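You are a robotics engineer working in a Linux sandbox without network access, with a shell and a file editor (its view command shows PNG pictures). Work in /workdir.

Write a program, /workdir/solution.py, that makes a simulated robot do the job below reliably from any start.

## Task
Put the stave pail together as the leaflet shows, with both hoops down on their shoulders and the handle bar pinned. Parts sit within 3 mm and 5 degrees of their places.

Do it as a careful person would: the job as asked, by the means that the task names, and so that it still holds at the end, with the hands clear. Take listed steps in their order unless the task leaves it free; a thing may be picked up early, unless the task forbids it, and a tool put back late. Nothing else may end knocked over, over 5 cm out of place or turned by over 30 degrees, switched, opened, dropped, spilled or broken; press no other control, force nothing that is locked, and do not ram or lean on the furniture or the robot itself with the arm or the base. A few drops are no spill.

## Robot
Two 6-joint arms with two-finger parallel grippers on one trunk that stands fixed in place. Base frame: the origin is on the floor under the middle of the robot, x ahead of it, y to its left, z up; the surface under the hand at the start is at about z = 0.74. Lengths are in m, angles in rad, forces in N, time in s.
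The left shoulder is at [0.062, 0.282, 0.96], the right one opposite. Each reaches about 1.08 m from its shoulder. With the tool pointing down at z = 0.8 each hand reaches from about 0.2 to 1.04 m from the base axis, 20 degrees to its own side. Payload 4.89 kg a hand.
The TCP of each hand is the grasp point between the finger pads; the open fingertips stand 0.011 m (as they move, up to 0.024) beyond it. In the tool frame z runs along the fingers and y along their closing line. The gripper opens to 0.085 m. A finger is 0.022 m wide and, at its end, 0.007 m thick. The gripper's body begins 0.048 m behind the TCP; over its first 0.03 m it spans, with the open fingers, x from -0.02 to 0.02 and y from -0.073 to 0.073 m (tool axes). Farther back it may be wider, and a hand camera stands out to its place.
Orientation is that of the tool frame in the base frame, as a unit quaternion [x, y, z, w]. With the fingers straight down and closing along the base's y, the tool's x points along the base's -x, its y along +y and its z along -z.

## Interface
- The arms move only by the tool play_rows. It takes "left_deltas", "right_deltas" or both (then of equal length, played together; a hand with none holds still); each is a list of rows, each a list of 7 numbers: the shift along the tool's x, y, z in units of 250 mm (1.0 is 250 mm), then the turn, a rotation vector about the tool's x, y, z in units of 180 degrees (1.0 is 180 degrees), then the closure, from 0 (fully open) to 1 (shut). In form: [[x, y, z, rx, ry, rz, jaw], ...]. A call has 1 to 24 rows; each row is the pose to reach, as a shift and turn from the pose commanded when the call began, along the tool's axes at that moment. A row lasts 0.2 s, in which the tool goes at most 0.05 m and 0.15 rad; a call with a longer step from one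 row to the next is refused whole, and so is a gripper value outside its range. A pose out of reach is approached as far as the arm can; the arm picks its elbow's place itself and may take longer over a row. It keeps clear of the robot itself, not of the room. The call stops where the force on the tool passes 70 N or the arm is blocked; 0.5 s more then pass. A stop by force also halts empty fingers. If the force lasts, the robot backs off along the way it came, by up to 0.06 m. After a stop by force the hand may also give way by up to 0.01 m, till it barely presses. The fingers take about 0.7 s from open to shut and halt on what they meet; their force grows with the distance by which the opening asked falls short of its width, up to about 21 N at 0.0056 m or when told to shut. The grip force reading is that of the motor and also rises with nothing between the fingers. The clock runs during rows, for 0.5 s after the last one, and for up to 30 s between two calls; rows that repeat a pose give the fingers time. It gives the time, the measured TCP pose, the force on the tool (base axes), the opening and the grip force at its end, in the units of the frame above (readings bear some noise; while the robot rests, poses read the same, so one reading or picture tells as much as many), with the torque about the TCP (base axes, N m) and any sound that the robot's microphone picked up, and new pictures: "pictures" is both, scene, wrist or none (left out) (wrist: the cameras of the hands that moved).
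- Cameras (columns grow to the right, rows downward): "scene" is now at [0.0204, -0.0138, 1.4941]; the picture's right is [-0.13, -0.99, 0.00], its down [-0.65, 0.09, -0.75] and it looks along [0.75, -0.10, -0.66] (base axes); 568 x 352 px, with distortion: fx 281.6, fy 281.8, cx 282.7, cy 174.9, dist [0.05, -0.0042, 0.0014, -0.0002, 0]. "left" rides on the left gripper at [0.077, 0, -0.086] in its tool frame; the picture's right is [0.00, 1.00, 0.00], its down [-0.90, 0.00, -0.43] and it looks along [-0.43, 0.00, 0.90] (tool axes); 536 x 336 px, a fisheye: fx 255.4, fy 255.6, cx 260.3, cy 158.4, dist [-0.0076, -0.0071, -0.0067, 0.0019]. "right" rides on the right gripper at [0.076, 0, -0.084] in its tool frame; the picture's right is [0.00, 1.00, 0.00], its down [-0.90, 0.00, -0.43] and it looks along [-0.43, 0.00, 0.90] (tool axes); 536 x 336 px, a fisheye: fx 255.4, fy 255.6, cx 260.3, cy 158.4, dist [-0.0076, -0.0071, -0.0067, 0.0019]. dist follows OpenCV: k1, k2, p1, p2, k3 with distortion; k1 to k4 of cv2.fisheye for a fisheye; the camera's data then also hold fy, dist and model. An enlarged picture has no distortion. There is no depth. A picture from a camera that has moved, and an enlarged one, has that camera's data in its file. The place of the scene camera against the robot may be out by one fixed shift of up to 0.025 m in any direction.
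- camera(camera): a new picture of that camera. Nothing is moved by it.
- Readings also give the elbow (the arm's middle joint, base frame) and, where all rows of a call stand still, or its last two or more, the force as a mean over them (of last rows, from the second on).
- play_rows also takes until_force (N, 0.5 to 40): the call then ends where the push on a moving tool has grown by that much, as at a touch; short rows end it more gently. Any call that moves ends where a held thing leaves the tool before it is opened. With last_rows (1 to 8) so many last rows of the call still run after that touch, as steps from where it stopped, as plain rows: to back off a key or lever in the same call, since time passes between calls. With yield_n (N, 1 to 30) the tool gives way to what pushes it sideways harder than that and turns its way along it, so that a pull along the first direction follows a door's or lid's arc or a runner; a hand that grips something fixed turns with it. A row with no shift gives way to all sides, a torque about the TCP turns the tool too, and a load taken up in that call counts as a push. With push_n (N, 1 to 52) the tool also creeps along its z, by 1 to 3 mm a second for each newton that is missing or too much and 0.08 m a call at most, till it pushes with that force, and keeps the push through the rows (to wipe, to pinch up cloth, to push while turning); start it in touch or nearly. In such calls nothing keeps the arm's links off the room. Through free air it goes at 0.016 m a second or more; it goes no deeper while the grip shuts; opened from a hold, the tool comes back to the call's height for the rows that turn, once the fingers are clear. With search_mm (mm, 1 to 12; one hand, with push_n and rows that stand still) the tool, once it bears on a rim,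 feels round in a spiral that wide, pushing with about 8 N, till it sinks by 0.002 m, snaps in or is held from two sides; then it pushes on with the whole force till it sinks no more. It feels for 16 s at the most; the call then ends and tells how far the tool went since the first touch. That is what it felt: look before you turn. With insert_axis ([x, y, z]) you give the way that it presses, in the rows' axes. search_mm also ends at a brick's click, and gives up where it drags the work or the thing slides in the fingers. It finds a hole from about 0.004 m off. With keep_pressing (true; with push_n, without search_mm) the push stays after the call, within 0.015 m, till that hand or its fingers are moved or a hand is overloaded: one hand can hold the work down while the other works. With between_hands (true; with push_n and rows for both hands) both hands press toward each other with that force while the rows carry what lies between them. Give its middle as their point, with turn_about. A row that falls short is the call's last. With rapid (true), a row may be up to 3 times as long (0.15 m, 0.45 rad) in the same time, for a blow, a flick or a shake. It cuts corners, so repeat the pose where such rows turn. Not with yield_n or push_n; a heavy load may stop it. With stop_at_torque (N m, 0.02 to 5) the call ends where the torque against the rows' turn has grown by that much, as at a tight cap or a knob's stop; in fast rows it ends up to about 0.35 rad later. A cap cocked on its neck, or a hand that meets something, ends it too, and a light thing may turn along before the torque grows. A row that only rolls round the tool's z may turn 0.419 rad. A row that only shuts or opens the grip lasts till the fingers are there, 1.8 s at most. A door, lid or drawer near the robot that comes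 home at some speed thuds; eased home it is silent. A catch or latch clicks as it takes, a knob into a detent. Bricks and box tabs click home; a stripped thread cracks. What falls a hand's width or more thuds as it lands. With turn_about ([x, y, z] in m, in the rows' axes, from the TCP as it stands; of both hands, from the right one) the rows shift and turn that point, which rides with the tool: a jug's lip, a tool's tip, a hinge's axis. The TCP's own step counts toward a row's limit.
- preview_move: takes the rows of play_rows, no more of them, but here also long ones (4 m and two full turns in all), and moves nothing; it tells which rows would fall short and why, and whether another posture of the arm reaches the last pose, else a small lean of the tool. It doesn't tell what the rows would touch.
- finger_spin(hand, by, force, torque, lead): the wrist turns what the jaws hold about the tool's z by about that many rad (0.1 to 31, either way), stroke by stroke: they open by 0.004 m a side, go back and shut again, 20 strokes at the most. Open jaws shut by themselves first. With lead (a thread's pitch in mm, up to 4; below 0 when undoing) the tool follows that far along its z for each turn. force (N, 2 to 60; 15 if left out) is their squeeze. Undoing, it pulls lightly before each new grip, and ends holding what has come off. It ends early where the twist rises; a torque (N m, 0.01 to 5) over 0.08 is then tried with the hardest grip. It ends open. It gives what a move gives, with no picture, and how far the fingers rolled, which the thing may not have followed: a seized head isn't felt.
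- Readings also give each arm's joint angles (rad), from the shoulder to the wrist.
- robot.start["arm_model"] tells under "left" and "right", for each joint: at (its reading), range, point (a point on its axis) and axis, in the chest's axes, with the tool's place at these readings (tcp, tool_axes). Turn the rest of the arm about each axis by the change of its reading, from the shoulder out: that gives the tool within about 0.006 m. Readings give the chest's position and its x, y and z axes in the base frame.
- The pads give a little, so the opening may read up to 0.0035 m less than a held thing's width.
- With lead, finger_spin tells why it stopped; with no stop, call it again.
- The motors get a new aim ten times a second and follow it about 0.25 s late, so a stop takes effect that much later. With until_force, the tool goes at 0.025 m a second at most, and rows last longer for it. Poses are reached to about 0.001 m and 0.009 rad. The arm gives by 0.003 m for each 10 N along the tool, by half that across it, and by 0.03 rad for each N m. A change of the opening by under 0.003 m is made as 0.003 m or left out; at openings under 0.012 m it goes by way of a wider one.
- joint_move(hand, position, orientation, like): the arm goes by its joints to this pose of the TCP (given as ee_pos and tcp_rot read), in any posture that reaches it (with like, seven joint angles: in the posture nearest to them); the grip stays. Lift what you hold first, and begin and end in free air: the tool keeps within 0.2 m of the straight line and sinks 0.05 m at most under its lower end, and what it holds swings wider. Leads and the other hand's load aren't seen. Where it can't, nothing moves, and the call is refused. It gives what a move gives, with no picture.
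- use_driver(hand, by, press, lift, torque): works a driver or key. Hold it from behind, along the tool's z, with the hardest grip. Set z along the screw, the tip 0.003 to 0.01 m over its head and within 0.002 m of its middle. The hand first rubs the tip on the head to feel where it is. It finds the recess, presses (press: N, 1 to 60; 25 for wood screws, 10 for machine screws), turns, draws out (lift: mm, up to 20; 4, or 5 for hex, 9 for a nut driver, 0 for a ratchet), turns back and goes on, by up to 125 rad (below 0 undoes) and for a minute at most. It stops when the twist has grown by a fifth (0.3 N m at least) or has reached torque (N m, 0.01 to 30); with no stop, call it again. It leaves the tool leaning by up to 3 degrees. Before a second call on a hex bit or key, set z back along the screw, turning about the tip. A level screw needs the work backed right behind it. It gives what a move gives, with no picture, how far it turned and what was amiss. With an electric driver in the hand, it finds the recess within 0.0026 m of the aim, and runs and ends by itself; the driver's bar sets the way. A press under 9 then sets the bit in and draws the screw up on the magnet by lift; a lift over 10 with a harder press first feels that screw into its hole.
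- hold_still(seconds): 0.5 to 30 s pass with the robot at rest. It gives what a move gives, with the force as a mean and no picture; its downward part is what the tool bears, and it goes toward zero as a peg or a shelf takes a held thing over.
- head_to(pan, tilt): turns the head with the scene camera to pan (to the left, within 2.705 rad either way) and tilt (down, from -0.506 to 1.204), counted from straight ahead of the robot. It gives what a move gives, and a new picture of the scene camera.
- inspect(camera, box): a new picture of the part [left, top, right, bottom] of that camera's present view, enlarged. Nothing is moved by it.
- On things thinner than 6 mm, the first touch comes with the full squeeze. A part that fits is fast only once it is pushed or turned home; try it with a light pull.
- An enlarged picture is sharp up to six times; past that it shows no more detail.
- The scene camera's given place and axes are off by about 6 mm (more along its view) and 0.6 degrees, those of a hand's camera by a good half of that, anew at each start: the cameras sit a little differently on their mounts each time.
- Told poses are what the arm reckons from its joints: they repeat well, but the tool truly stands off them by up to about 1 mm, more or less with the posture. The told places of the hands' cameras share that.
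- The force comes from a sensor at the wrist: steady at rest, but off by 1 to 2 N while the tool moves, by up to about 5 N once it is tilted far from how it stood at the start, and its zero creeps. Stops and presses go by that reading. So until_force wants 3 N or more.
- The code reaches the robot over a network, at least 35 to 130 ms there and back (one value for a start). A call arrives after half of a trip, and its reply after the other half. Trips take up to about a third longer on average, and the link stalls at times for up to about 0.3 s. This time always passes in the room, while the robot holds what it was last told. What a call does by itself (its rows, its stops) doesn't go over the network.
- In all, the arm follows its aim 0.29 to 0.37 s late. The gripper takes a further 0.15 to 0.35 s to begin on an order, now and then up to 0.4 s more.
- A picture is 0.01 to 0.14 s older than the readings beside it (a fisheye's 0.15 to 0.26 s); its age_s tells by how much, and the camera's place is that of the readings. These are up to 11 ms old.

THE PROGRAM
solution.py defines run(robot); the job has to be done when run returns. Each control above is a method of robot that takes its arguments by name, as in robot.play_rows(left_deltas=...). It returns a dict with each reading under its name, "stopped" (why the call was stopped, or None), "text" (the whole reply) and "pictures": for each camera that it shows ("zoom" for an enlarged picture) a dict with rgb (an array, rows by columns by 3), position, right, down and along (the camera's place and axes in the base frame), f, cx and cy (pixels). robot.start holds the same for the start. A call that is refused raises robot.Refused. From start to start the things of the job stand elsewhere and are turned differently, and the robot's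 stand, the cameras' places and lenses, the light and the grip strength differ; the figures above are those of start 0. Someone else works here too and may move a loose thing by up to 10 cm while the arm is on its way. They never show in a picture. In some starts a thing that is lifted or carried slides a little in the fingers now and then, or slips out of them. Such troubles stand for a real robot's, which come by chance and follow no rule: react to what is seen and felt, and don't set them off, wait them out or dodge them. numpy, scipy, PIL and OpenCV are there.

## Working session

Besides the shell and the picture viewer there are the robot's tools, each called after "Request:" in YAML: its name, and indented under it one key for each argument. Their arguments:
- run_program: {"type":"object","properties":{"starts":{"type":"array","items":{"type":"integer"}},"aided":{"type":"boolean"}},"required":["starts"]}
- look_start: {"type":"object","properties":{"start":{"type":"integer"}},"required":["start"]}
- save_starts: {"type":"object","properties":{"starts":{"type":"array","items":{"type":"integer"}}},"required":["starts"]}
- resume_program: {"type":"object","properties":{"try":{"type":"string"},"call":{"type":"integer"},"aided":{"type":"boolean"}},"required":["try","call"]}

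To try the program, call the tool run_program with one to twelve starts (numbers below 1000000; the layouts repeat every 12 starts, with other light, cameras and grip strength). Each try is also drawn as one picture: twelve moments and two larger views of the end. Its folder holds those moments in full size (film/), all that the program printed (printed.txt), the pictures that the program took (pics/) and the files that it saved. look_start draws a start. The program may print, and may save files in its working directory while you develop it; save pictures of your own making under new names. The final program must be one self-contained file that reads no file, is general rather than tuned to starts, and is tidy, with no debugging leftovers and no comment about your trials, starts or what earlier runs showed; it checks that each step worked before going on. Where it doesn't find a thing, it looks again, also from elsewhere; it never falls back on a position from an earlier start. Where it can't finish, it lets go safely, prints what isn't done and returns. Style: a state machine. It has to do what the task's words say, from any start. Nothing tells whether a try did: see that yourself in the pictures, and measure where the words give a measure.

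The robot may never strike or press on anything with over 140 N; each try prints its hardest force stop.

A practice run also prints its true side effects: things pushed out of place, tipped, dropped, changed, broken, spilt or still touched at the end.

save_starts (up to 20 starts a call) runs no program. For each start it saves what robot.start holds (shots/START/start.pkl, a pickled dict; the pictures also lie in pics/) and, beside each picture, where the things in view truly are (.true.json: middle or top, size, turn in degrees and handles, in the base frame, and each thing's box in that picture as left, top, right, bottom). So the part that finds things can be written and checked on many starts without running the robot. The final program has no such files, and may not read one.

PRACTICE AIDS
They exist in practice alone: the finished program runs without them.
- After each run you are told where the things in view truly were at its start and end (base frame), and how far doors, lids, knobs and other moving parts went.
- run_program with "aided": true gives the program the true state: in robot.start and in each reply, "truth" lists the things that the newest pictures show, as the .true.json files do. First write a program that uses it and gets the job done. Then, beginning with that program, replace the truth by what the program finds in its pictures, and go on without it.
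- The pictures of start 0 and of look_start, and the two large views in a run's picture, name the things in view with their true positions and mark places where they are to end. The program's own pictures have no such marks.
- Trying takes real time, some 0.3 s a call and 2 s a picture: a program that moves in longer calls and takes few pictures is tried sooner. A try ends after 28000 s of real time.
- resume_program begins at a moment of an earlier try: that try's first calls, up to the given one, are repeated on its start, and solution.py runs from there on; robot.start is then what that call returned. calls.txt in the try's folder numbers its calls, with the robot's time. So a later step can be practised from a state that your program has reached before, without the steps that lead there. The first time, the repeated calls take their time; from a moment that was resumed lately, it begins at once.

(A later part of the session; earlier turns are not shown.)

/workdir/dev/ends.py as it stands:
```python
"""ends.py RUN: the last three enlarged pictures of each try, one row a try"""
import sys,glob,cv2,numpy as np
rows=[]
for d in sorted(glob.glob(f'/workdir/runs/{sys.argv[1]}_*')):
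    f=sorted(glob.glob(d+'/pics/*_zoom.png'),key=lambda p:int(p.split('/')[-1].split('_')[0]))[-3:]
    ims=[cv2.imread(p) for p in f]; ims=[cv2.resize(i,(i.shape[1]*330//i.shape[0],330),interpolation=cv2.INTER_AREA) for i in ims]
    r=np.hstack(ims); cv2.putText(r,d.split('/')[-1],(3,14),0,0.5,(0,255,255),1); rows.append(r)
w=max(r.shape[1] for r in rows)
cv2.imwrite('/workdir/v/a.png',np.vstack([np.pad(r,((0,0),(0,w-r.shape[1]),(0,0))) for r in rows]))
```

View /workdir/v/a.png

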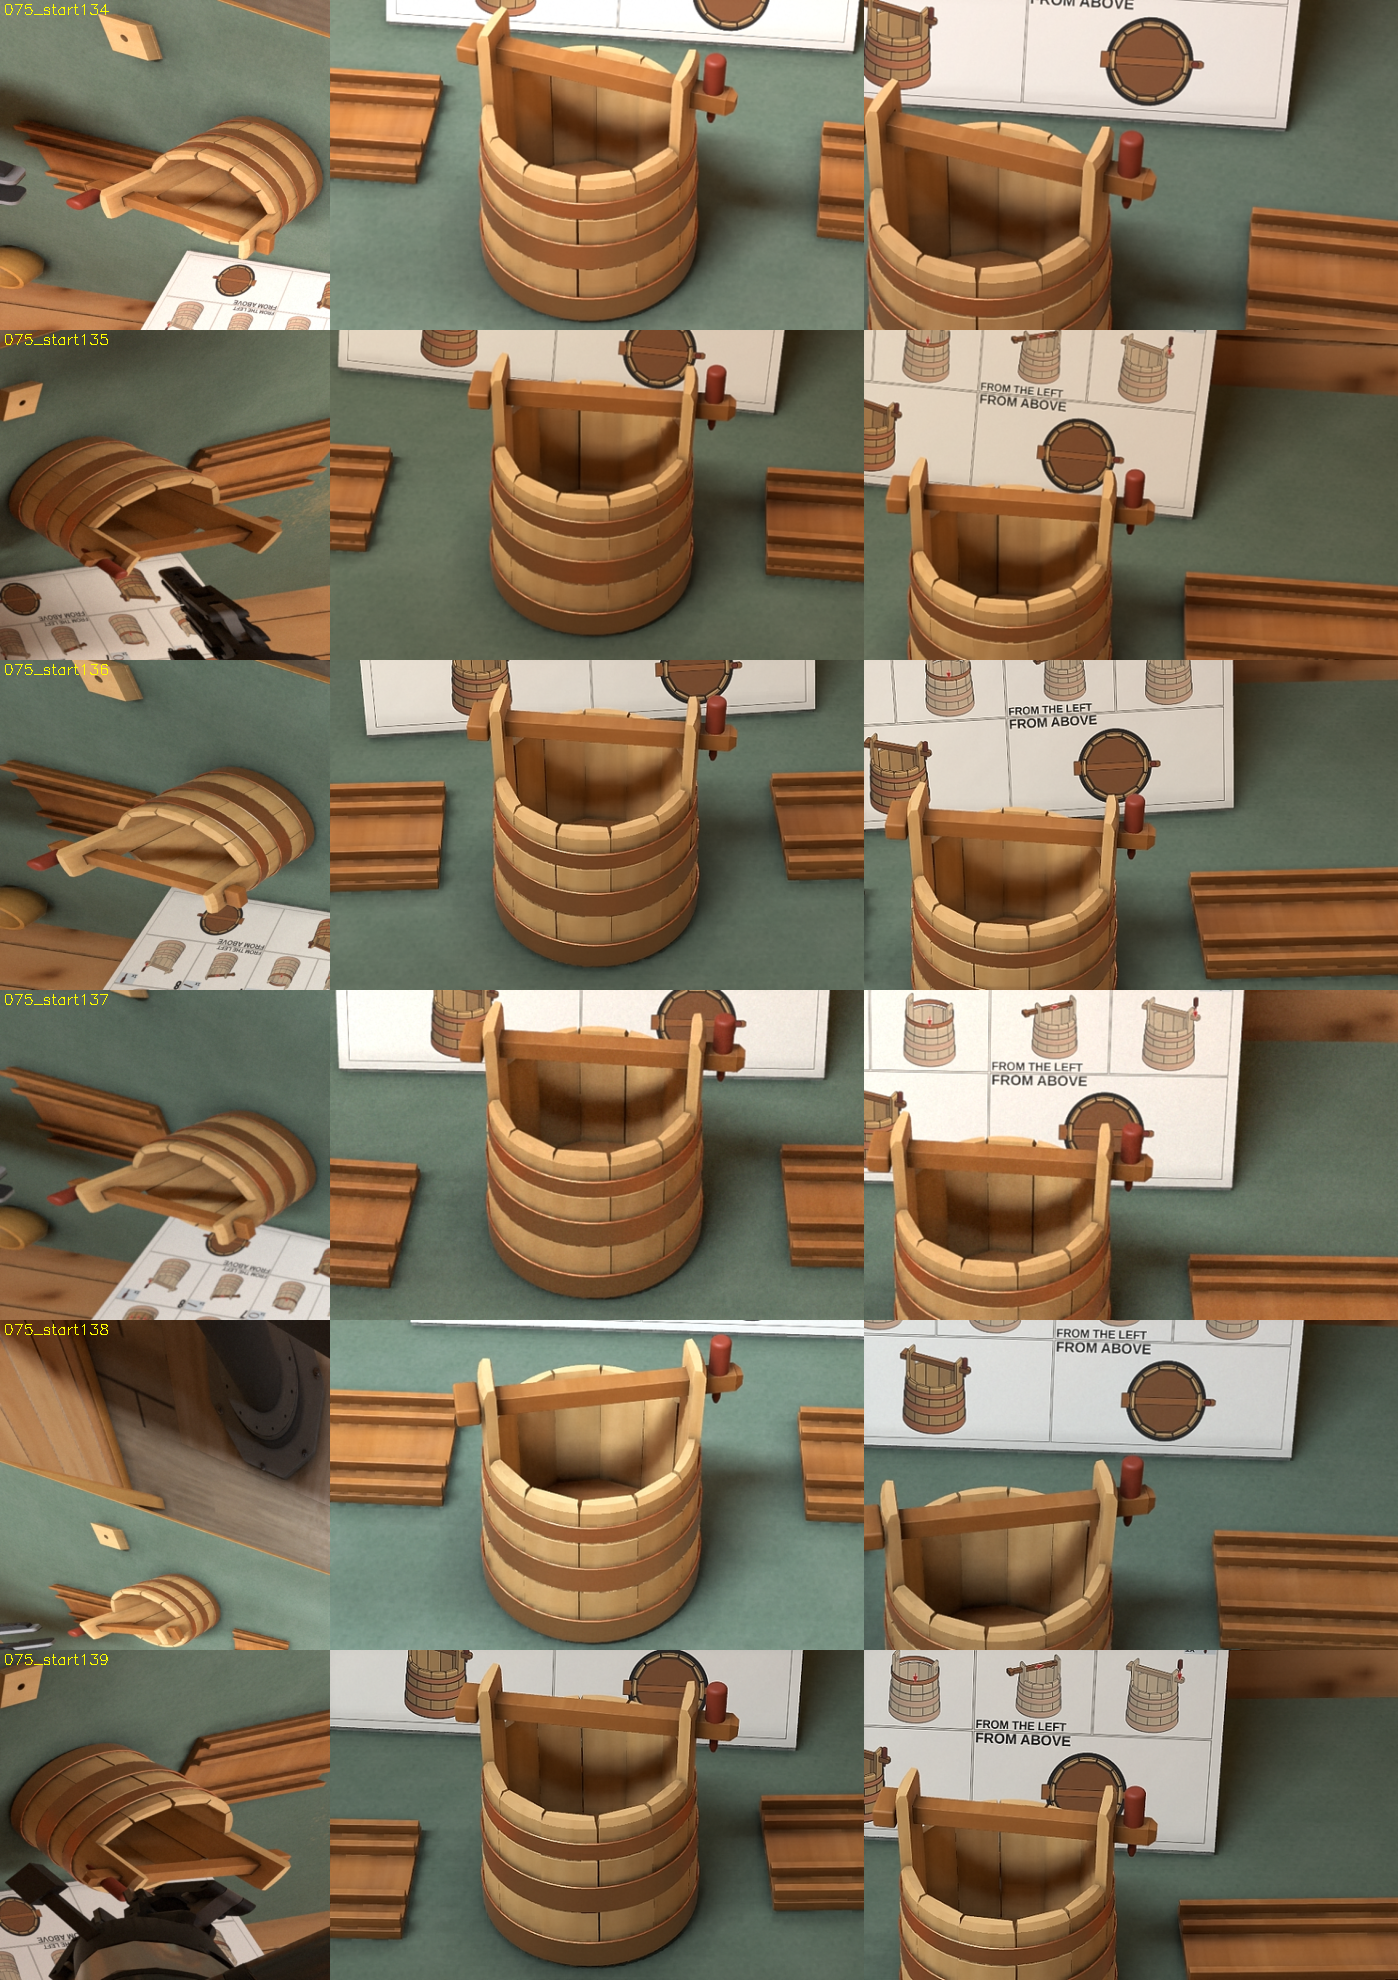

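Request:
run_program:
  starts: [140,141,142,143,144,145]
  aided: false

```text
start 140: the program ran to its end; ended at 935 s after 623 calls; force stops 0; side effects: none; picture: runs/076_start140/film.png
truly, at the start (base frame, m): pail bottom middle [0.674, 0.075, 0.754], turned -87.0 degrees; short stave middle [0.78, -0.002, 0.748], turned 5.0 degrees; short stave middle [0.85, 0.005, 0.8], turned -142.0 degrees; short stave middle [0.768, -0.117, 0.809], turned 27.0 degrees; long stave middle [0.89, -0.144, 0.829], turned 15.0 degrees; short stave middle [0.927, -0.23, 0.8], turned -105.0 degrees; short stave middle [0.652, -0.084, 0.8], turned -107.0 degrees; short stave middle [0.87, 0.18, 0.8], turned -74.0 degrees; short stave middle [0.814, 0.092, 0.8], turned -11.0 degrees; short stave middle [0.887, 0.309, 0.8], turned -83.0 degrees; long stave middle [0.775, 0.509, 0.746], turned 114.0 degrees; short stave middle [0.844, 0.462, 0.8], turned 49.0 degrees; short stave middle [0.636, 0.23, 0.8], turned 150.0 degrees; wide hoop middle [0.59, 0.41, 0.752], turned -145.0 degrees; narrow hoop middle [0.586, -0.306, 0.747], turned -30.0 degrees; handle bar middle [0.538, 0.171, 0.747], turned 84.0 degrees
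truly, at the end (base frame, m): pail bottom middle [0.674, 0.075, 0.754], turned -87.0 degrees; short stave middle [0.614, 0.035, 0.814], turned -57.0 degrees; short stave middle [0.602, 0.071, 0.814], turned -86.0 degrees; short stave middle [0.713, 0.015, 0.814], turned 34.0 degrees; long stave middle [0.678, 0.004, 0.843], turned 3.0 degrees; short stave middle [0.61, 0.107, 0.814], turned -116.0 degrees; short stave middle [0.634, 0.135, 0.814], turned -147.0 degrees; short stave middle [0.642, 0.011, 0.814], turned -27.0 degrees; short stave middle [0.734, 0.116, 0.814], turned 123.0 degrees; short stave middle [0.746, 0.079, 0.814], turned 93.0 degrees; long stave middle [0.669, 0.147, 0.843], turned -177.0 degrees; short stave middle [0.738, 0.042, 0.814], turned 63.0 degrees; short stave middle [0.706, 0.139, 0.814], turned 154.0 degrees; wide hoop middle [0.674, 0.076, 0.808], turned 128.0 degrees; narrow hoop middle [0.674, 0.076, 0.85], turned 32.0 degrees; handle bar middle [0.674, 0.07, 0.909], turned -86.0 degrees
carry: stopped in row 6 (right hand): the held thing left the tool; the commanded pose is now the measured one
Once more: the handle bar has shifted in the hand
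The pail is together.

start 141: the program ran to its end; ended at 813 s after 573 calls; force stops 0; side effects: none; picture: runs/076_start141/film.png
truly, at the start (base frame, m): pail bottom middle [0.76, 0.07, 0.754], turned -90.0 degrees; short stave middle [0.923, -0.296, 0.8], turned 152.0 degrees; short stave middle [0.889, -0.352, 0.8], turned -81.0 degrees; short stave middle [0.663, -0.088, 0.8], turned 12.0 degrees; long stave middle [0.913, -0.172, 0.757], turned -102.0 degrees; short stave middle [0.679, -0.153, 0.8], turned 136.0 degrees; short stave middle [0.921, 0.007, 0.8], turned 5.0 degrees; short stave middle [0.87, 0.374, 0.809], turned 60.0 degrees; short stave middle [0.972, 0.453, 0.8], turned 48.0 degrees; short stave middle [0.863, 0.191, 0.8], turned 34.0 degrees; long stave middle [0.97, 0.383, 0.754], turned -35.0 degrees; short stave middle [0.936, 0.081, 0.8], turned -94.0 degrees; short stave middle [0.911, 0.135, 0.8], turned 23.0 degrees; wide hoop middle [0.658, 0.413, 0.752], turned -160.0 degrees; narrow hoop middle [0.647, -0.294, 0.747], turned -84.0 degrees; handle bar middle [0.598, 0.12, 0.747], turned 88.0 degrees
truly, at the end (base frame, m): pail bottom middle [0.76, 0.07, 0.754], turned -90.0 degrees; short stave middle [0.723, 0.131, 0.814], turned -150.0 degrees; short stave middle [0.697, 0.104, 0.814], turned -119.0 degrees; short stave middle [0.796, 0.008, 0.814], turned 31.0 degrees; long stave middle [0.759, 0.142, 0.843], turned -179.0 degrees; short stave middle [0.821, 0.107, 0.814], turned 121.0 degrees; short stave middle [0.698, 0.033, 0.814], turned -59.0 degrees; short stave middle [0.795, 0.133, 0.814], turned 151.0 degrees; short stave middle [0.725, 0.007, 0.814], turned -29.0 degrees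; short stave middle [0.822, 0.035, 0.814], turned 60.0 degrees; long stave middle [0.761, -0.003, 0.843], turned 0.0 degrees; short stave middle [0.688, 0.069, 0.814], turned -89.0 degrees; short stave middle [0.832, 0.072, 0.814], turned 91.0 degrees; wide hoop middle [0.761, 0.07, 0.808], turned 140.0 degrees; narrow hoop middle [0.76, 0.07, 0.85], turned -37.0 degrees; handle bar middle [0.76, 0.064, 0.909], turned -89.0 degrees
Once more: the long stave has shifted in the hand
Once more: the stave is not down in the groove
Once more: the stave is not down in the groove
The pail is together.

start 142: the program ran to its end; ended at 689 s after 499 calls; force stops 0; side effects: none; picture: runs/076_start142/film.png
truly, at the start (base frame, m): pail bottom middle [0.689, 0.017, 0.754], turned -92.0 degrees; short stave middle [0.515, -0.171, 0.8], turned 173.0 degrees; short stave middle [0.846, -0.074, 0.8], turned 134.0 degrees; short stave middle [0.626, -0.144, 0.8], turned -139.0 degrees; long stave middle [0.891, -0.195, 0.755], turned -139.0 degrees; short stave middle [0.878, -0.003, 0.8], turned -44.0 degrees; short stave middle [0.831, -0.351, 0.8], turned -1.0 degrees; short stave middle [0.908, 0.351, 0.8], turned 24.0 degrees; short stave middle [0.858, 0.421, 0.8], turned 76.0 degrees; short stave middle [0.883, 0.294, 0.8], turned -20.0 degrees; long stave middle [0.874, 0.073, 0.829], turned 54.0 degrees; short stave middle [0.875, 0.186, 0.8], turned -102.0 degrees; short stave middle [0.813, 0.122, 0.8], turned 8.0 degrees; wide hoop middle [0.579, 0.304, 0.752], turned -4.0 degrees; narrow hoop middle [0.578, -0.296, 0.747], turned 176.0 degrees; handle bar middle [0.527, 0.04, 0.747], turned -112.0 degrees
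truly, at the end (base frame, m): pail bottom middle [0.689, 0.017, 0.754], turned -92.0 degrees; short stave middle [0.728, 0.078, 0.814], turned 148.0 degrees; short stave middle [0.656, 0.08, 0.814], turned -152.0 degrees; short stave middle [0.753, 0.05, 0.814], turned 118.0 degrees; long stave middle [0.692, 0.089, 0.843], turned 178.0 degrees; short stave middle [0.617, 0.019, 0.814], turned -93.0 degrees; short stave middle [0.724, -0.046, 0.814], turned 28.0 degrees; short stave middle [0.761, 0.014, 0.814], turned 88.0 degrees; short stave middle [0.628, 0.055, 0.814], turned -122.0 degrees; short stave middle [0.652, -0.044, 0.814], turned -32.0 degrees; long stave middle [0.687, -0.054, 0.843], turned -2.0 degrees; short stave middle [0.626, -0.017, 0.814], turned -61.0 degrees; short stave middle [0.75, -0.021, 0.814], turned 58.0 degrees; wide hoop middle [0.689, 0.016, 0.808], turned 25.0 degrees; narrow hoop middle [0.689, 0.017, 0.849], turned 124.0 degrees; handle bar middle [0.69, 0.01, 0.909], turned -92.0 degrees
The pail is together.

start 143: the program ran to its end; ended at 726 s after 517 calls; force stops 0; side effects: none; picture: runs/076_start143/film.png
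truly, at the start (base frame, m): pail bottom middle [0.71, 0.07, 0.754], turned -90.0 degrees; short stave middle [0.901, -0.254, 0.8], turned -168.0 degrees; short stave middle [0.865, -0.047, 0.8], turned -125.0 degrees; short stave middle [0.734, -0.288, 0.8], turned 96.0 degrees; long stave middle [0.658, -0.31, 0.753], turned -180.0 degrees; short stave middle [0.569, 0.112, 0.8], turned 161.0 degrees; short stave middle [0.861, 0.135, 0.8], turned 148.0 degrees; short stave middle [0.767, 0.193, 0.8], turned -67.0 degrees; short stave middle [0.839, 0.07, 0.8], turned 163.0 degrees; short stave middle [0.81, 0.433, 0.8], turned -118.0 degrees; long stave middle [0.872, 0.378, 0.746], turned 5.0 degrees; short stave middle [0.559, 0.162, 0.8], turned 132.0 degrees; short stave middle [0.708, 0.44, 0.8], turned -137.0 degrees; wide hoop middle [0.548, 0.393, 0.752], turned -49.0 degrees; narrow hoop middle [0.592, -0.19, 0.747], turned -90.0 degrees; handle bar middle [0.474, -0.112, 0.747], turned 91.0 degrees
truly, at the end (base frame, m): pail bottom middle [0.71, 0.07, 0.754], turned -90.0 degrees; short stave middle [0.675, 0.132, 0.814], turned -150.0 degrees; short stave middle [0.648, 0.035, 0.814], turned -61.0 degrees; short stave middle [0.648, 0.106, 0.814], turned -120.0 degrees; long stave middle [0.711, 0.142, 0.843], turned 179.0 degrees; short stave middle [0.747, 0.132, 0.814], turned 150.0 degrees; short stave middle [0.773, 0.106, 0.814], turned 119.0 degrees; short stave middle [0.673, 0.008, 0.814], turned -31.0 degrees; short stave middle [0.745, 0.007, 0.814], turned 29.0 degrees; short stave middle [0.638, 0.07, 0.814], turned -90.0 degrees; long stave middle [0.709, -0.002, 0.843], turned -1.0 degrees; short stave middle [0.772, 0.033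, 0.814], turned 59.0 degrees; short stave middle [0.782, 0.07, 0.814], turned 90.0 degrees; wide hoop middle [0.711, 0.07, 0.808], turned -109.0 degrees; narrow hoop middle [0.711, 0.07, 0.85], turned -48.0 degrees; handle bar middle [0.71, 0.064, 0.909], turned -91.0 degrees
The pail is together.

start 144: the program ran to its end; ended at 1263 s after 767 calls; force stops 0; side effects: none; picture: runs/076_start144/film.png
truly, at the start (base frame, m): pail bottom middle [0.66, 0.02, 0.754], turned -90.0 degrees; short stave middle [0.796, -0.153, 0.753], turned 1.0 degrees; short stave middle [0.624, -0.158, 0.8], turned -65.0 degrees; short stave middle [0.722, -0.298, 0.809], turned -59.0 degrees; long stave middle [0.845, -0.19, 0.746], turned -171.0 degrees; short stave middle [0.884, -0.072, 0.79], turned -71.0 degrees; short stave middle [0.808, -0.384, 0.8], turned 139.0 degrees; short stave middle [0.818, 0.128, 0.8], turned -122.0 degrees; short stave middle [0.823, 0.213, 0.8], turned 32.0 degrees; short stave middle [0.471, 0.234, 0.8], turned 58.0 degrees; long stave middle [0.793, 0.071, 0.829], turned 26.0 degrees; short stave middle [0.541, -0.077, 0.8], turned -48.0 degrees; short stave middle [0.75, 0.393, 0.8], turned -50.0 degrees; wide hoop middle [0.553, 0.364, 0.752], turned 100.0 degrees; narrow hoop middle [0.545, -0.332, 0.747], turned 112.0 degrees; handle bar middle [0.535, 0.163, 0.747], turned 5.0 degrees
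truly, at the end (base frame, m): pail bottom middle [0.66, 0.02, 0.754], turned -90.0 degrees; short stave middle [0.588, 0.021, 0.814], turned -90.0 degrees; short stave middle [0.732, 0.021, 0.814], turned 91.0 degrees; short stave middle [0.695, -0.043, 0.814], turned 29.0 degrees; long stave middle [0.661, 0.092, 0.843], turned 180.0 degrees; short stave middle [0.599, 0.057, 0.814], turned -120.0 degrees; short stave middle [0.723, 0.056, 0.814], turned 120.0 degrees; short stave middle [0.697, 0.082, 0.814], turned 150.0 degrees; short stave middle [0.624, -0.042, 0.814], turned -31.0 degrees; short stave middle [0.598, -0.016, 0.814], turned -60.0 degrees; long stave middle [0.659, -0.052, 0.843], turned -1.0 degrees; short stave middle [0.723, -0.015, 0.814], turned 61.0 degrees; short stave middle [0.625, 0.083, 0.814], turned -151.0 degrees; wide hoop middle [0.661, 0.02, 0.808], turned 42.0 degrees; narrow hoop middle [0.661, 0.02, 0.85], turned 171.0 degrees; handle bar middle [0.66, 0.015, 0.909], turned -90.0 degrees
pick: the short stave is not where it should be
The pail is together.

start 145: the program ran to its end; ended at 1666 s after 1044 calls; force stops 0; side effects: none; picture: runs/076_start145/film.png
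truly, at the start (base frame, m): pail bottom middle [0.835, 0.038, 0.754], turned -87.0 degrees; short stave middle [0.98, -0.344, 0.8], turned 7.0 degrees; short stave middle [0.786, -0.147, 0.8], turned 152.0 degrees; short stave middle [0.705, 0.041, 0.8], turned -84.0 degrees; long stave middle [0.719, -0.133, 0.829], turned 22.0 degrees; short stave middle [0.588, 0.105, 0.8], turned -80.0 degrees; short stave middle [1.043, -0.244, 0.8], turned 80.0 degrees; short stave middle [0.957, 0.424, 0.8], turned -86.0 degrees; short stave middle [0.699, 0.123, 0.8], turned -156.0 degrees; short stave middle [0.886, 0.413, 0.8], turned -33.0 degrees; long stave middle [0.764, 0.195, 0.761], turned 116.0 degrees; short stave middle [0.968, -0.105, 0.8], turned -128.0 degrees; short stave middle [0.696, -0.055, 0.8], turned 150.0 degrees; wide hoop middle [0.656, 0.303, 0.752], turned 79.0 degrees; narrow hoop middle [0.673, -0.284, 0.747], turned 178.0 degrees; handle bar middle [0.639, 0.071, 0.747], turned -91.0 degrees
truly, at the end (base frame, m): pail bottom middle [0.779, 0.027, 0.754], turned -81.0 degrees; short stave middle [0.754, -0.041, 0.814], turned -20.0 degrees; short stave middle [0.732, 0.081, 0.814], turned -141.0 degrees; short stave middle [0.849, 0.038, 0.814], turned 100.0 degrees; long stave middle [0.79, -0.044, 0.843], turned 10.0 degrees; short stave middle [0.824, -0.029, 0.814], turned 39.0 degrees; short stave middle [0.723, -0.02, 0.814], turned -50.0 degrees; short stave middle [0.707, 0.014, 0.814], turned -80.0 degrees; short stave middle [0.846, 0.002, 0.814], turned 69.0 degrees; short stave middle [0.834, 0.073, 0.814], turned 129.0 degrees; long stave middle [0.766, 0.098, 0.843], turned -171.0 degrees; short stave middle [0.711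, 0.051, 0.814], turned -111.0 degrees; short stave middle [0.803, 0.094, 0.814], turned 159.0 degrees; wide hoop middle [0.778, 0.026, 0.808], turned 28.0 degrees; narrow hoop middle [0.778, 0.027, 0.85], turned 132.0 degrees; handle bar middle [0.779, 0.022, 0.909], turned -81.0 degrees
Once more: the short stave has shifted in the hand
Once more: the short stave has shifted in the hand
Once more: the short stave has shifted in the hand
carry: stopped in row 5 (right hand): the held thing left the tool; the commanded pose is now the measured one
pick: stopped in row 3 (right hand): the held thing left the tool; the commanded pose is now the measured one
pick: stopped in row 3 (left hand): the held thing left the tool; the commanded pose is now the measured one
carry: stopped in row 4 (left hand): the held thing left the tool; the commanded pose is now the measured one
pick: the fingers did not close on the handle bar
pick: the fingers did not close on the handle bar
hand_over: stopped in row 6 (right hand): the held thing left the tool; the commanded pose is now the measured one
Once more: the pin has shifted in the hand
The pail is together.
```

```bash
cd /workdir && python dev/ends.py 076 && cmp solution.py dev/built_075.py && echo same
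```

```text
same
```

View /workdir/v/a.png

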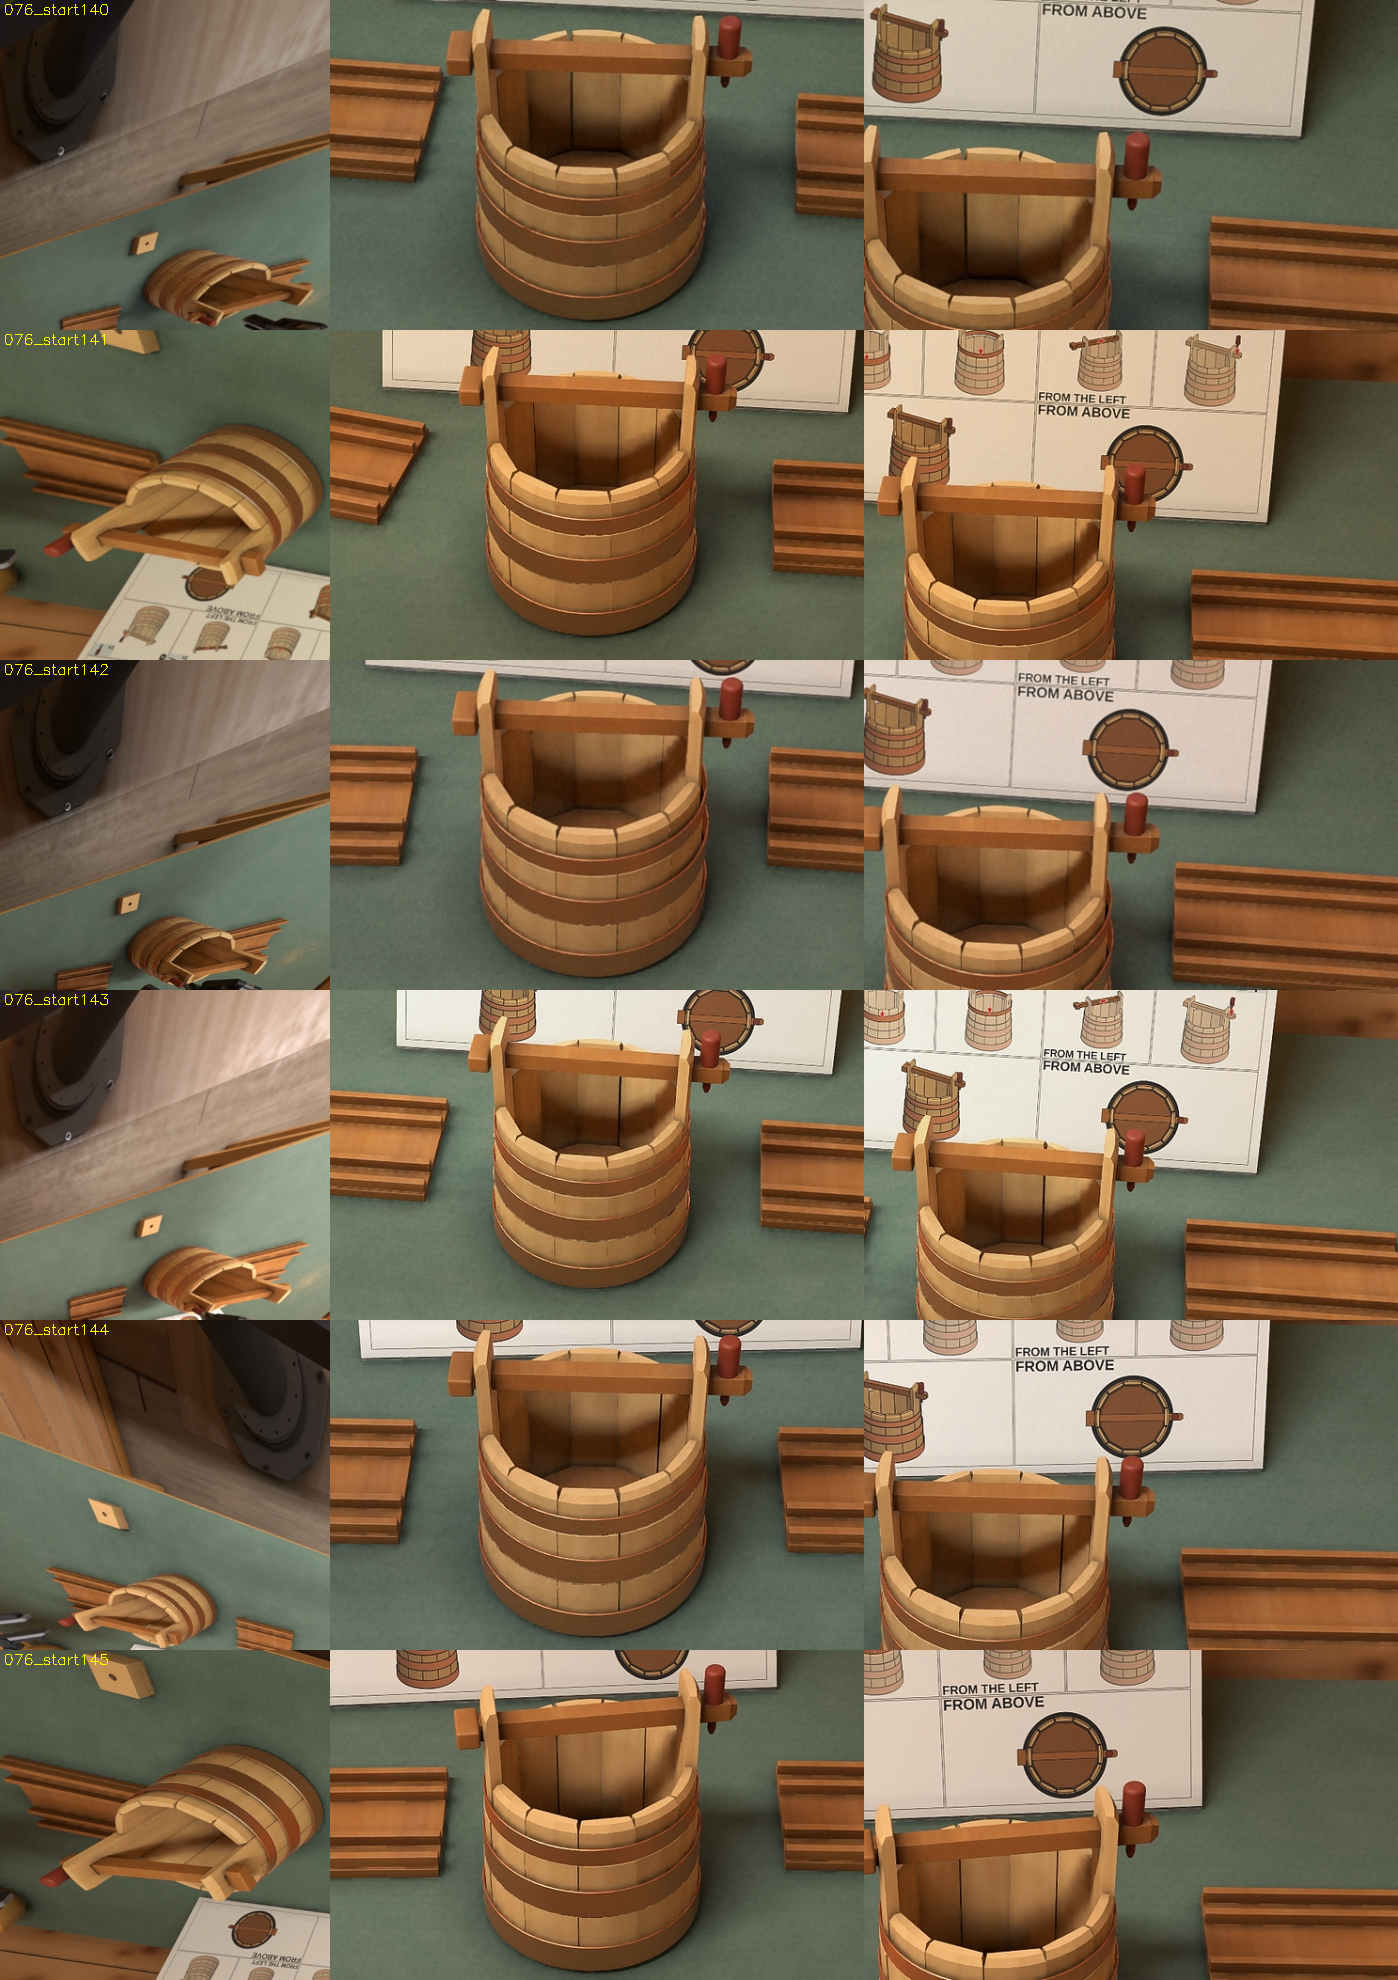

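```bash
cd /workdir && grep -n -i -E "open\(|pickle|truth|\.save|imwrite|debug|TODO|trial|start [0-9]|earlier run|import " solution.py | head -30; echo ---; grep -n "#" solution.py | head -80; echo ---; grep -n -i "bottom" solution.py | head -80; python -m pyflakes solution.py 2>&1 | head
```

```text
1:import contextlib
2:import copy
3:import functools
4:import itertools
5:import math
7:import cv2
8:import numpy as np
9:from scipy import ndimage
10:from scipy.sparse import csgraph
11:from scipy.spatial import ConvexHull, cKDTree
12:from scipy.spatial.transform import Rotation
---
14:# ---------------------------------------------------------------- geometry
107:# -------------------------------------------------------------- kinematics
173:# ----------------------------------------------------------------- cameras
270:# ------------------------------------------------------- shapes of the parts
275:APOTHEM = 64.0 * MM                                  # pail's axis to a seated stave's inner face
276:STAVE_RADII = np.array([80.0, 77.3, 74.5]) * MM      # outer face: foot, middle and top section
279:EYE_Z, EYE = 156 * MM, 15.2 * MM                     # the square hole of a long stave
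282:HOOPS = {"wide": [80.1 * MM, 24 * MM], "narrow": [77.7 * MM, 15 * MM]}     # outer radius, height
532:# -------------------------------------------------------- shape of the robot
594:# ------------------------------------------------------------------ colours
680:# -------------------------------------------------------------- edge fitting
872:# ---------------------------------------------------------------- the robot
1020:# ------------------------------------------------------- clearance and routes
1230:# ------------------------------------------------------------------- grasps
1368:# ------------------------------------------------------------------ planning
1654:# Turns of the hand from upright that take it farther out, or keep the arm off the wall.
1778:# ----------------------------------------------------- finding what is there
2279:# --------------------------------------------------------------------- pail
2285:BAR_Y, BAR_PLAY = -5.3 * MM, 1.6 * MM                # the bar's place, and from there on till its head bears
2423:# ------------------------------------------------------------- state machine
2431:EMPTY = 1.0 * MM                                     # shut jaws that read less than this hold nothing
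2435:# From where a hand's camera surveys the table: ahead of its middle, to the hand's side of it, yaw and tilt.
2482:    # ---- moving
2561:    # ---- looking
2682:    # ---- planning
2726:    # ---- states
---
430:def bottom_shape():
501:    shapes.update(bottom=bottom_shape(), bar=bar_shape(), pin=pin_shape(), rack=rack_shape(), block=block,
1365:GRASPS.update(bottom=rim_grasps(RIM, RIM_TOP, 8 * MM, (1,)), bar=bar_grasps(), pin=pin_grasps())
1601:           "narrow": [EZ, -EZ], "bottom": [EZ], "pin": [heading(k * math.pi / 12) for k in range(24)]}
1718:    """A pinch on the rim of the bottom or of a hoop, by which it can be drawn along the table."""
1765:def plan_site(world, arms, bottom):
1766:    """The shift that brings the bottom to where both hands reach all round it."""
1770:        reach = max(np.linalg.norm((bottom.middle + shift - arm.base)[:2]) for arm in arms)
1775:    return next(shift for shift in sorted(shifts, key=cost) if slides_freely(space, bottom, shift))
1944:    if thing.kind == "bottom":
1951:COUNTS = {"bottom": 1, "wide": 1, "narrow": 1, "short": 10, "long": 2, "bar": 1, "pin": 1,
1957:def stave_place(bottom, slot):
1958:    return bottom.T @ turned(slot * FACET * EZ) @ pose([0, APOTHEM + 0.4 * MM, FLOOR])
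1996:def hoop_on(bottom, kind, views, others):
1998:    guesses = [Thing(kind, shifted(bottom.T, z * EZ)) for z in np.arange(HOOP_Z[kind], STAVE_TOP + 7 * MM, 7 * MM)]
2111:        layer = self.layer(range(5, 30, 5), self.world.of_kind("bottom", *HOOPS, *STAVE_LENGTH), paper)
2112:        kinds = [kind for kind in ("bottom", *HOOPS) if self.missing(kind)]
2118:            apart = all(gap(ring.T, other.T)[0] > 0.03 for other in self.world.of_kind("bottom", *HOOPS))
2123:                bottom = self.joined[0]
2124:                self.admit_hoop(hoop_on(bottom, kind, nearest_views(bottom, self.views), self.world.things))
2283:NAMES = {"bottom": "bottom", "short": "short stave", "long": "long stave", "wide": "wide hoop", "narrow": "narrow hoop",
2289:    """The bottom and the parts put on it so far. The bottom's y points to the left long stave."""
2291:    def __init__(self, bottom):
2292:        bottom.T = pose(bottom.T[:3, 3], rot(wrap(yaw_of(bottom.T), FACET) * EZ))
2293:        self.bottom = bottom
2314:        return world.changed(world.of_kind(*NAMES), built + [self.bottom.at(shifted(self.bottom.T, shift))])
2322:        return [self.bottom, *self.parts.values()]
2331:            return self.bottom.skin[::200]
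2335:        return apply(self.bottom.T, tops)
2346:        T = self.bottom.T
2353:        return stave_place(self.bottom, slot)
2670:                caught = hoop_on(pail.bottom, hoop.kind, views, [t for t in things if t is not hoop])
2680:        adjust(unknowns + [Unknown([pail.bottom], FIXED)], views, things, FINE[1:], "jitter")
2746:        if survey.missing("bottom"):
2747:            raise Trouble("the pail's bottom is not found")
2748:        bottom = world.of_kind("bottom")[0]
2749:        if not self.pail or self.pail.bottom is not bottom:
2750:            self.pail = Pail(bottom)
2753:        place_camera(world, [rig.aim_head(bottom.middle)], (30, 20, 12, 8, 5, 4), offsets)
2754:        tiles = [bottom.middle + cuboid((-0.15, 0.15), (y - 0.12, y + 0.12), (0, 0.15)) for y in (-0.25, 0, 0.25)]
2761:        shift = np.zeros(3) if pail.parts else plan_site(world, arms, pail.bottom)
2764:            skin = part.skin - pail.bottom.T[:3, 3]
2774:        state = shift.any() and self.clearing(plan_draw, pail.bottom, shift)
2825:        parking = plan_parking(self.world, arm, self.pail.bottom.middle)
2858:        front = [self.world.table[0, 0], self.pail.bottom.T[1, 3], self.world.table_z]
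python3.13: No module named pyflakes
```

```bash
cd /workdir; sed -n 1,40p solution.py
```

```text
import contextlib
import copy
import functools
import itertools
import math

import cv2
import numpy as np
from scipy import ndimage
from scipy.sparse import csgraph
from scipy.spatial import ConvexHull, cKDTree
from scipy.spatial.transform import Rotation

# ---------------------------------------------------------------- geometry

EX, EY, EZ = np.eye(3)
DOWN = np.diag([-1.0, 1.0, -1.0])


def unit(v):
    v = np.asarray(v, float)
    return v / (np.linalg.norm(v, axis=-1, keepdims=True) + 1e-12)


def rot(vec):
    return cv2.Rodrigues(np.asarray(vec, float).reshape(3, 1))[0]


def rotvec(R):
    return Rotation.from_matrix(R).as_rotvec()


def pose(p=(0, 0, 0), R=None):
    T = np.eye(4)
    T[:3, 3] = p
    if R is not None:
        T[:3, :3] = R
    return T
```

```bash
cd /workdir && sed -n 1715,1777p solution.py; sed -n 2423,2480p solution.py; sed -n 2726,2875p solution.py
```

```text
def plan_draw(world, arms, ring, shift):
    """A pinch on the rim of the bottom or of a hoop, by which it can be drawn along the table."""
    space = Space(world, [ring])
    leading = [g for g in GRASPS[ring.kind] if unit((ring.T @ g.T)[:2, 3] - ring.middle[:2]) @ unit(shift[:2]) > 0.7]
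    for hold in plan_holds(world, arms, ring, leading):
        way = [shifted(hold.stance.T, t * shift) for t in (0.25, 0.5, 0.75, 1)]
        if hold.arm.reaches(way) and min(space.hand_gap(T, 0.015) for T in way) > 4 * MM:
            hold.action, hold.opening, hold.shift = "draw", 11 * MM, shift
            return hold
    return None


def first(plans):
    return next(filter(None, plans), None)


def plan_removal(world, arms, crowd, thing):
    """A way to draw a hoop out from under a thing, or else to lift or drag one of the crowd round it."""
    def draws(hoop):
        space, away = Space(world, [hoop, thing]), math.atan2(*(hoop.middle - thing.middle)[1::-1])
        shifts = [length * heading(away + a) for length in (0.07, 0.05, 0.03) for a in degrees(0, 20, 40)]
        return (plan_draw(world, arms, hoop, shift) for shift in shifts
                if world.inset(hoop.middle + shift) > 0.05 and slides_freely(space, hoop, shift))

    under = [t for t in crowd if t.kind in HOOPS and cKDTree(t.skin).query(thing.skin)[0].min() < 6 * MM]
    return (first(plan for hoop in under for plan in draws(hoop)) or plan_lift(world, arms, crowd)
            or first(plan_drag(world, arms, t) for t in crowd))


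def plan_clearing(world, arms, things, loose):
    """The first step toward getting one of the things into the open: on the thing itself, or on what is in its way."""
    def by(planner, thing):
        beside = cKDTree(thing.skin)
        crowd = [t for t in loose if t is not thing and beside.query(t.skin[::5])[0].min() < 0.08]
        plan = planner(world, arms, thing)
        if plan or not crowd or not planner(world.changed(crowd), arms, thing):
            return plan
        needed = [t for t in crowd if not planner(world.changed(set(crowd) - {t}), arms, thing)]
        return plan_removal(world, arms, needed, thing) or plan_removal(world, arms, crowd, thing)

    lift = lambda world, arms, thing: plan_lift(world, arms, [thing])
    indirect = (by(planner, thing) for planner in (lift, plan_drag) for thing in things)
    return plan_lift(world, arms, things) or first(indirect)


FARTHEST = 0.845


def plan_site(world, arms, bottom):
    """The shift that brings the bottom to where both hands reach all round it."""
    space = Space(world, world.of_kind(*GRASPS))

    def cost(shift):
        reach = max(np.linalg.norm((bottom.middle + shift - arm.base)[:2]) for arm in arms)
        return 4 * max(reach - FARTHEST, 0) + np.linalg.norm(shift) + 0.03 * shift.any()

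    lengths = (0, 0.03, 0.045, 0.06, 0.08, 0.1, 0.125, 0.15)
    shifts = [length * heading(a) for length in lengths for a in np.radians(range(120, 241, 15))]
    return next(shift for shift in sorted(shifts, key=cost) if slides_freely(space, bottom, shift))


# ------------------------------------------------------------- state machine

IN_HAND = (0.004, 0.0005, 0.004, 0.02, 0.08, 0.02)
LYING = (0.004, 0.004, 0.001, 0.01, 0.01, 0.08)
NUDGED = (0.004, 0.004, 1e-6, 1e-6, 1e-6, 0.03)
LEANING = (0.001, 0.0005, 0.0003, 0.04, 0.012, 0.02)
RESTING = (0.001, 0.001, 0.001, 0.004, 0.004, 0.001)
ASTRAY, SLID, ASKEW = 2.0 * MM, 2.3 * MM, 3.0 * MM
EMPTY = 1.0 * MM                                     # shut jaws that read less than this hold nothing
RETRIES, SETBACKS, MENDINGS, CLEARINGS, MOST_STATES = 5, 8, 8, 20, 700
PROBES = np.array([0, 0, -1.3, 1.3, -2.6, 2.6]) * MM

# From where a hand's camera surveys the table: ahead of its middle, to the hand's side of it, yaw and tilt.
LOOKOUTS = [(-0.30, 0.40, 0, 0), (-0.30, 0.10, 0, 0), (-0.12, 0.02, 0, 0), (-0.08, 0.24, 0, 0.1),
            (-0.08, 0.45, 0, 0.1), (0.06, 0.38, 0, 0.1), (0.04, 0.16, 0, 0.15), (-0.02, 0.10, 1.3, 0),
            (-0.22, 0.10, 1.3, 0), (0.0, 0.30, 2.6, 0), (-0.20, 0.42, -1.5, 0), (0.04, 0.42, -1.5, 0),
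            (0.0, 0.18, -1.5, 0)]
TALLEST = 0.26


class Job:
    """Each state is a method that does one step and gives the next state."""

    def __init__(self, robot):
        self.rig, self.world, self.pail = Rig(robot), World(), None
        self.arm = self.rig.arms[0]
        self.plan = self.slot = self.way = self.helper = self.after_parking = None
        self.retries = self.catches = self.setbacks = self.mendings = self.clearings = self.progress = 0

    def run(self):
        state = self.survey
        for _ in range(MOST_STATES):
            try:
                state = state()
            except (Trouble, ValueError, cv2.error, self.rig.robot.Refused) as trouble:
                state = self.setback(state, trouble)
            if not state:
                return
        self.abandon()

    def setback(self, state, trouble):
        print(f"{state.__name__}: {trouble}")
        self.setbacks += 1
        return self.recover if self.setbacks < SETBACKS + 4 else self.abandon

    def retry(self, reason):
        """Back the load out the way it came, to line it up anew."""
        self.retries += 1
        if self.retries > RETRIES:
            raise Trouble(reason)
        print(f"Once more: {reason}")
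        arm, other = self.arm, self.rig.other(self.arm)
        if arm.trail:
            self.rig.withdraw(arm, *arm.trail[::-1])
        if other.load:
            self.release(other)
            self.make_room(arm)
        return self.carry
    # ---- states

    def survey(self):
        rig, world = self.rig, self.world
        if self.setbacks > SETBACKS:
            return self.finish
        if world.things:
            self.go_home()
        else:
            rig.aim_head(0.8 * EX + world.table_z * EZ)
            world.table = find_table(list(rig.lenses.values()), world.table_z)
        views = []
        for aside in (0.0, -0.05):
            views += self.tour(aside)
            if not world.things:
                world.table = find_table(views, world.table_z)
            survey = Survey(world, views, self.pail.members if self.pail else ())
            survey.update()
            if not survey.missing(*GRASPS):
                break
        if survey.missing("bottom"):
            raise Trouble("the pail's bottom is not found")
        bottom = world.of_kind("bottom")[0]
        if not self.pail or self.pail.bottom is not bottom:
            self.pail = Pail(bottom)
        self.pail.take_stock(world)
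        offsets = 0.018 * np.array([0 * EX, EX, -EX, EY, -EY])
        place_camera(world, [rig.aim_head(bottom.middle)], (30, 20, 12, 8, 5, 4), offsets)
        tiles = [bottom.middle + cuboid((-0.15, 0.15), (y - 0.12, y + 0.12), (0, 0.15)) for y in (-0.25, 0, 0.25)]
        place_camera(world, [view for tile in tiles for view in rig.zoom("scene", tile)], (5, 3, 2, 1.5))
        return self.clear_site

    def clear_site(self):
        """Parts go aside that lie where the pail is to stand, or that it would hem in."""
        world, arms, pail = self.world, self.rig.arms, self.pail
        shift = np.zeros(3) if pail.parts else plan_site(world, arms, pail.bottom)
        parts = self.loose(*GRASPS)
        for part in parts:
            skin = part.skin - pail.bottom.T[:3, 3]
            distance = np.min([np.linalg.norm((skin - t * shift)[:, :2], axis=1) for t in np.linspace(0, 1, 5)], 0)
            in_the_way = (distance < RIM + 0.008).any() if shift.any() else (distance[skin[:, 2] > RIM_TOP] < RIM).any()
            if not in_the_way and distance.min() < RIM + 0.08:
                now = plan_lift(world.changed(parts), arms, [part])
                later = plan_lift(pail.imagined(world, shift, part.kind), arms, [part])
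                in_the_way = not later or (now and later.cost > now.cost + 3)
            state = in_the_way and self.set_aside([part])
            if state:
                return state
        state = shift.any() and self.clearing(plan_draw, pail.bottom, shift)
        return state or (self.inspect if pail.between_steps else self.choose)

    def draw(self):
        arm = self.plan.arm
        self.make_room(arm)
        self.take_hold(self.plan)
        self.rig.feel(arm, shifted(arm.T, self.plan.shift), force=12)
        self.release(arm)
        return self.survey

    def choose(self):
        kind, _ = self.pail.next_step()
        if not kind:
            return self.finish
        if not self.loose(kind):
            raise Trouble(f"no {NAMES[kind]} is found")
        seats = self.seats()
        if not seats:
            raise Trouble(f"there is no way to fit the {NAMES[kind]}")
        self.plan, self.after_parking = plan_fetch(self.world, self.rig.arms, self.loose(kind), seats), None
        if self.plan:
            return self.pick
        state = self.set_aside(self.loose(kind))
        if not state:
            raise Trouble(f"no {NAMES[kind]} can be reached")
        return state

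    def pick(self):
        arm, thing, grasp = self.plan.arm, self.plan.thing, self.plan.grasp
        state = thing.misses and thing.kind in STAVE_LENGTH and self.clearing(plan_drag, thing)
        if state:
            return state
        self.arm, self.retries, self.catches = arm, 0, 0
        self.make_room(arm)
        arm.opening = self.plan.opening
        T = thing.T @ grasp.T
        self.travel(arm, self.stand_off(arm, T, -T[:3, 2], (0.05, 0.08, 0.11, 0.14)))
        self.measure_loose(arm, thing)
        if np.dot(gap(thing.T @ grasp.T, T), (1, 0.02)) > 6 * MM:
            return self.clear_site
        thing.misses.append(thing.T @ grasp.T)
        self.grasp(arm, thing, grasp)
        self.rig.withdraw(arm, self.stand_off(arm, arm.T, EZ, (0.03, 0.06, 0.1, 0.14)))
        self.measure_load(arm)
        thing.misses.clear()
        return self.park if self.after_parking else self.carry if grasp.final else self.hand_over

    def park(self):
        arm, thing = self.arm, self.arm.load
        self.make_room(arm)
        parking = plan_parking(self.world, arm, self.pail.bottom.middle)
        if not parking:
            raise Trouble(f"there is no room to set the {NAMES[thing.kind]} down")
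        self.travel(arm, shifted(parking.T, 0.05 * EZ))
        self.rig.slide(arm, shifted(parking.T, 0.025 * EZ))
        self.rig.feel(arm, shifted(parking.T, -2 * MM * EZ))
        self.release(arm, 0.02)
        thing.T = shifted(thing.T, (self.world.table_z - thing.skin[:, 2].min()) * EZ)
        if self.after_parking != self.survey:
            self.measure_loose(arm, thing)
        return self.after_parking

    def drag(self):
        """The pull begins with rows that stand still, in which the press builds up."""
        arm, thing = self.plan.arm, self.plan.thing
        self.make_room(arm)
        self.rig.set_jaws(arm, 0.0)
        self.travel(arm, self.stand_off(arm, self.plan.T, EZ, (0.06, 0.1, 0.14)))
        planned = thing.middle
        self.measure_loose(arm, thing)
        T = shifted(self.plan.T, thing.middle - planned)
        self.rig.slide(arm, shifted(T, 0.03 * EZ), shifted(T, 0.015 * EZ))
        if not self.rig.feel(arm, shifted(T, (self.plan.lowest - T[2, 3]) * EZ), force=3, step=0.002):
            raise Trouble(f"the fingers do not come down on the {NAMES[thing.kind]}")
        pull = [shifted(arm.T, max(t, 0) * self.plan.shift) for t in np.linspace(-0.4, 1, 23)]
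        self.rig.run(arm, pull, push_n=4, insert_axis=(-EZ @ arm.T[:3, :3]).tolist())
        self.world.things.remove(thing)
        self.world.drags.append((thing.middle, self.plan.shift))
        self.rig.withdraw(arm, self.stand_off(arm, arm.T, EZ, (0.06, 0.1, 0.14)))
        return self.survey

    def hand_over(self):
        giver, taker, thing = self.arm, self.rig.other(self.arm), self.arm.load
        front = [self.world.table[0, 0], self.pail.bottom.T[1, 3], self.world.table_z]
        places = front + np.array([[x, y, z] for x, z in ((0.15, 0.28), (0.26, 0.25)) for y in (-0.17, 0.17)])
        relay = plan_relay(self.world, giver, taker, self.seats(), places)
        if not relay:
            raise Trouble(f"there is no way to hand the {NAMES[thing.kind]} over")
        self.travel(giver, giver.holding(relay.held))
        taker.opening = relay.grasp.width + 20 * MM
        self.travel(taker, backed(thing.T @ relay.grasp.T, 0.06))
        self.measure_load(giver)
        self.grasp(taker, thing, relay.grasp)
        taker.trail, giver.load, self.arm = [], None, taker
        self.rig.set_jaws(giver, giver.width + 12 * MM)
        self.rig.withdraw(giver, backed(giver.T, 0.06))
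        self.make_room(taker)
        self.measure_load(taker)
        return self.carry

    def carry(self):
```

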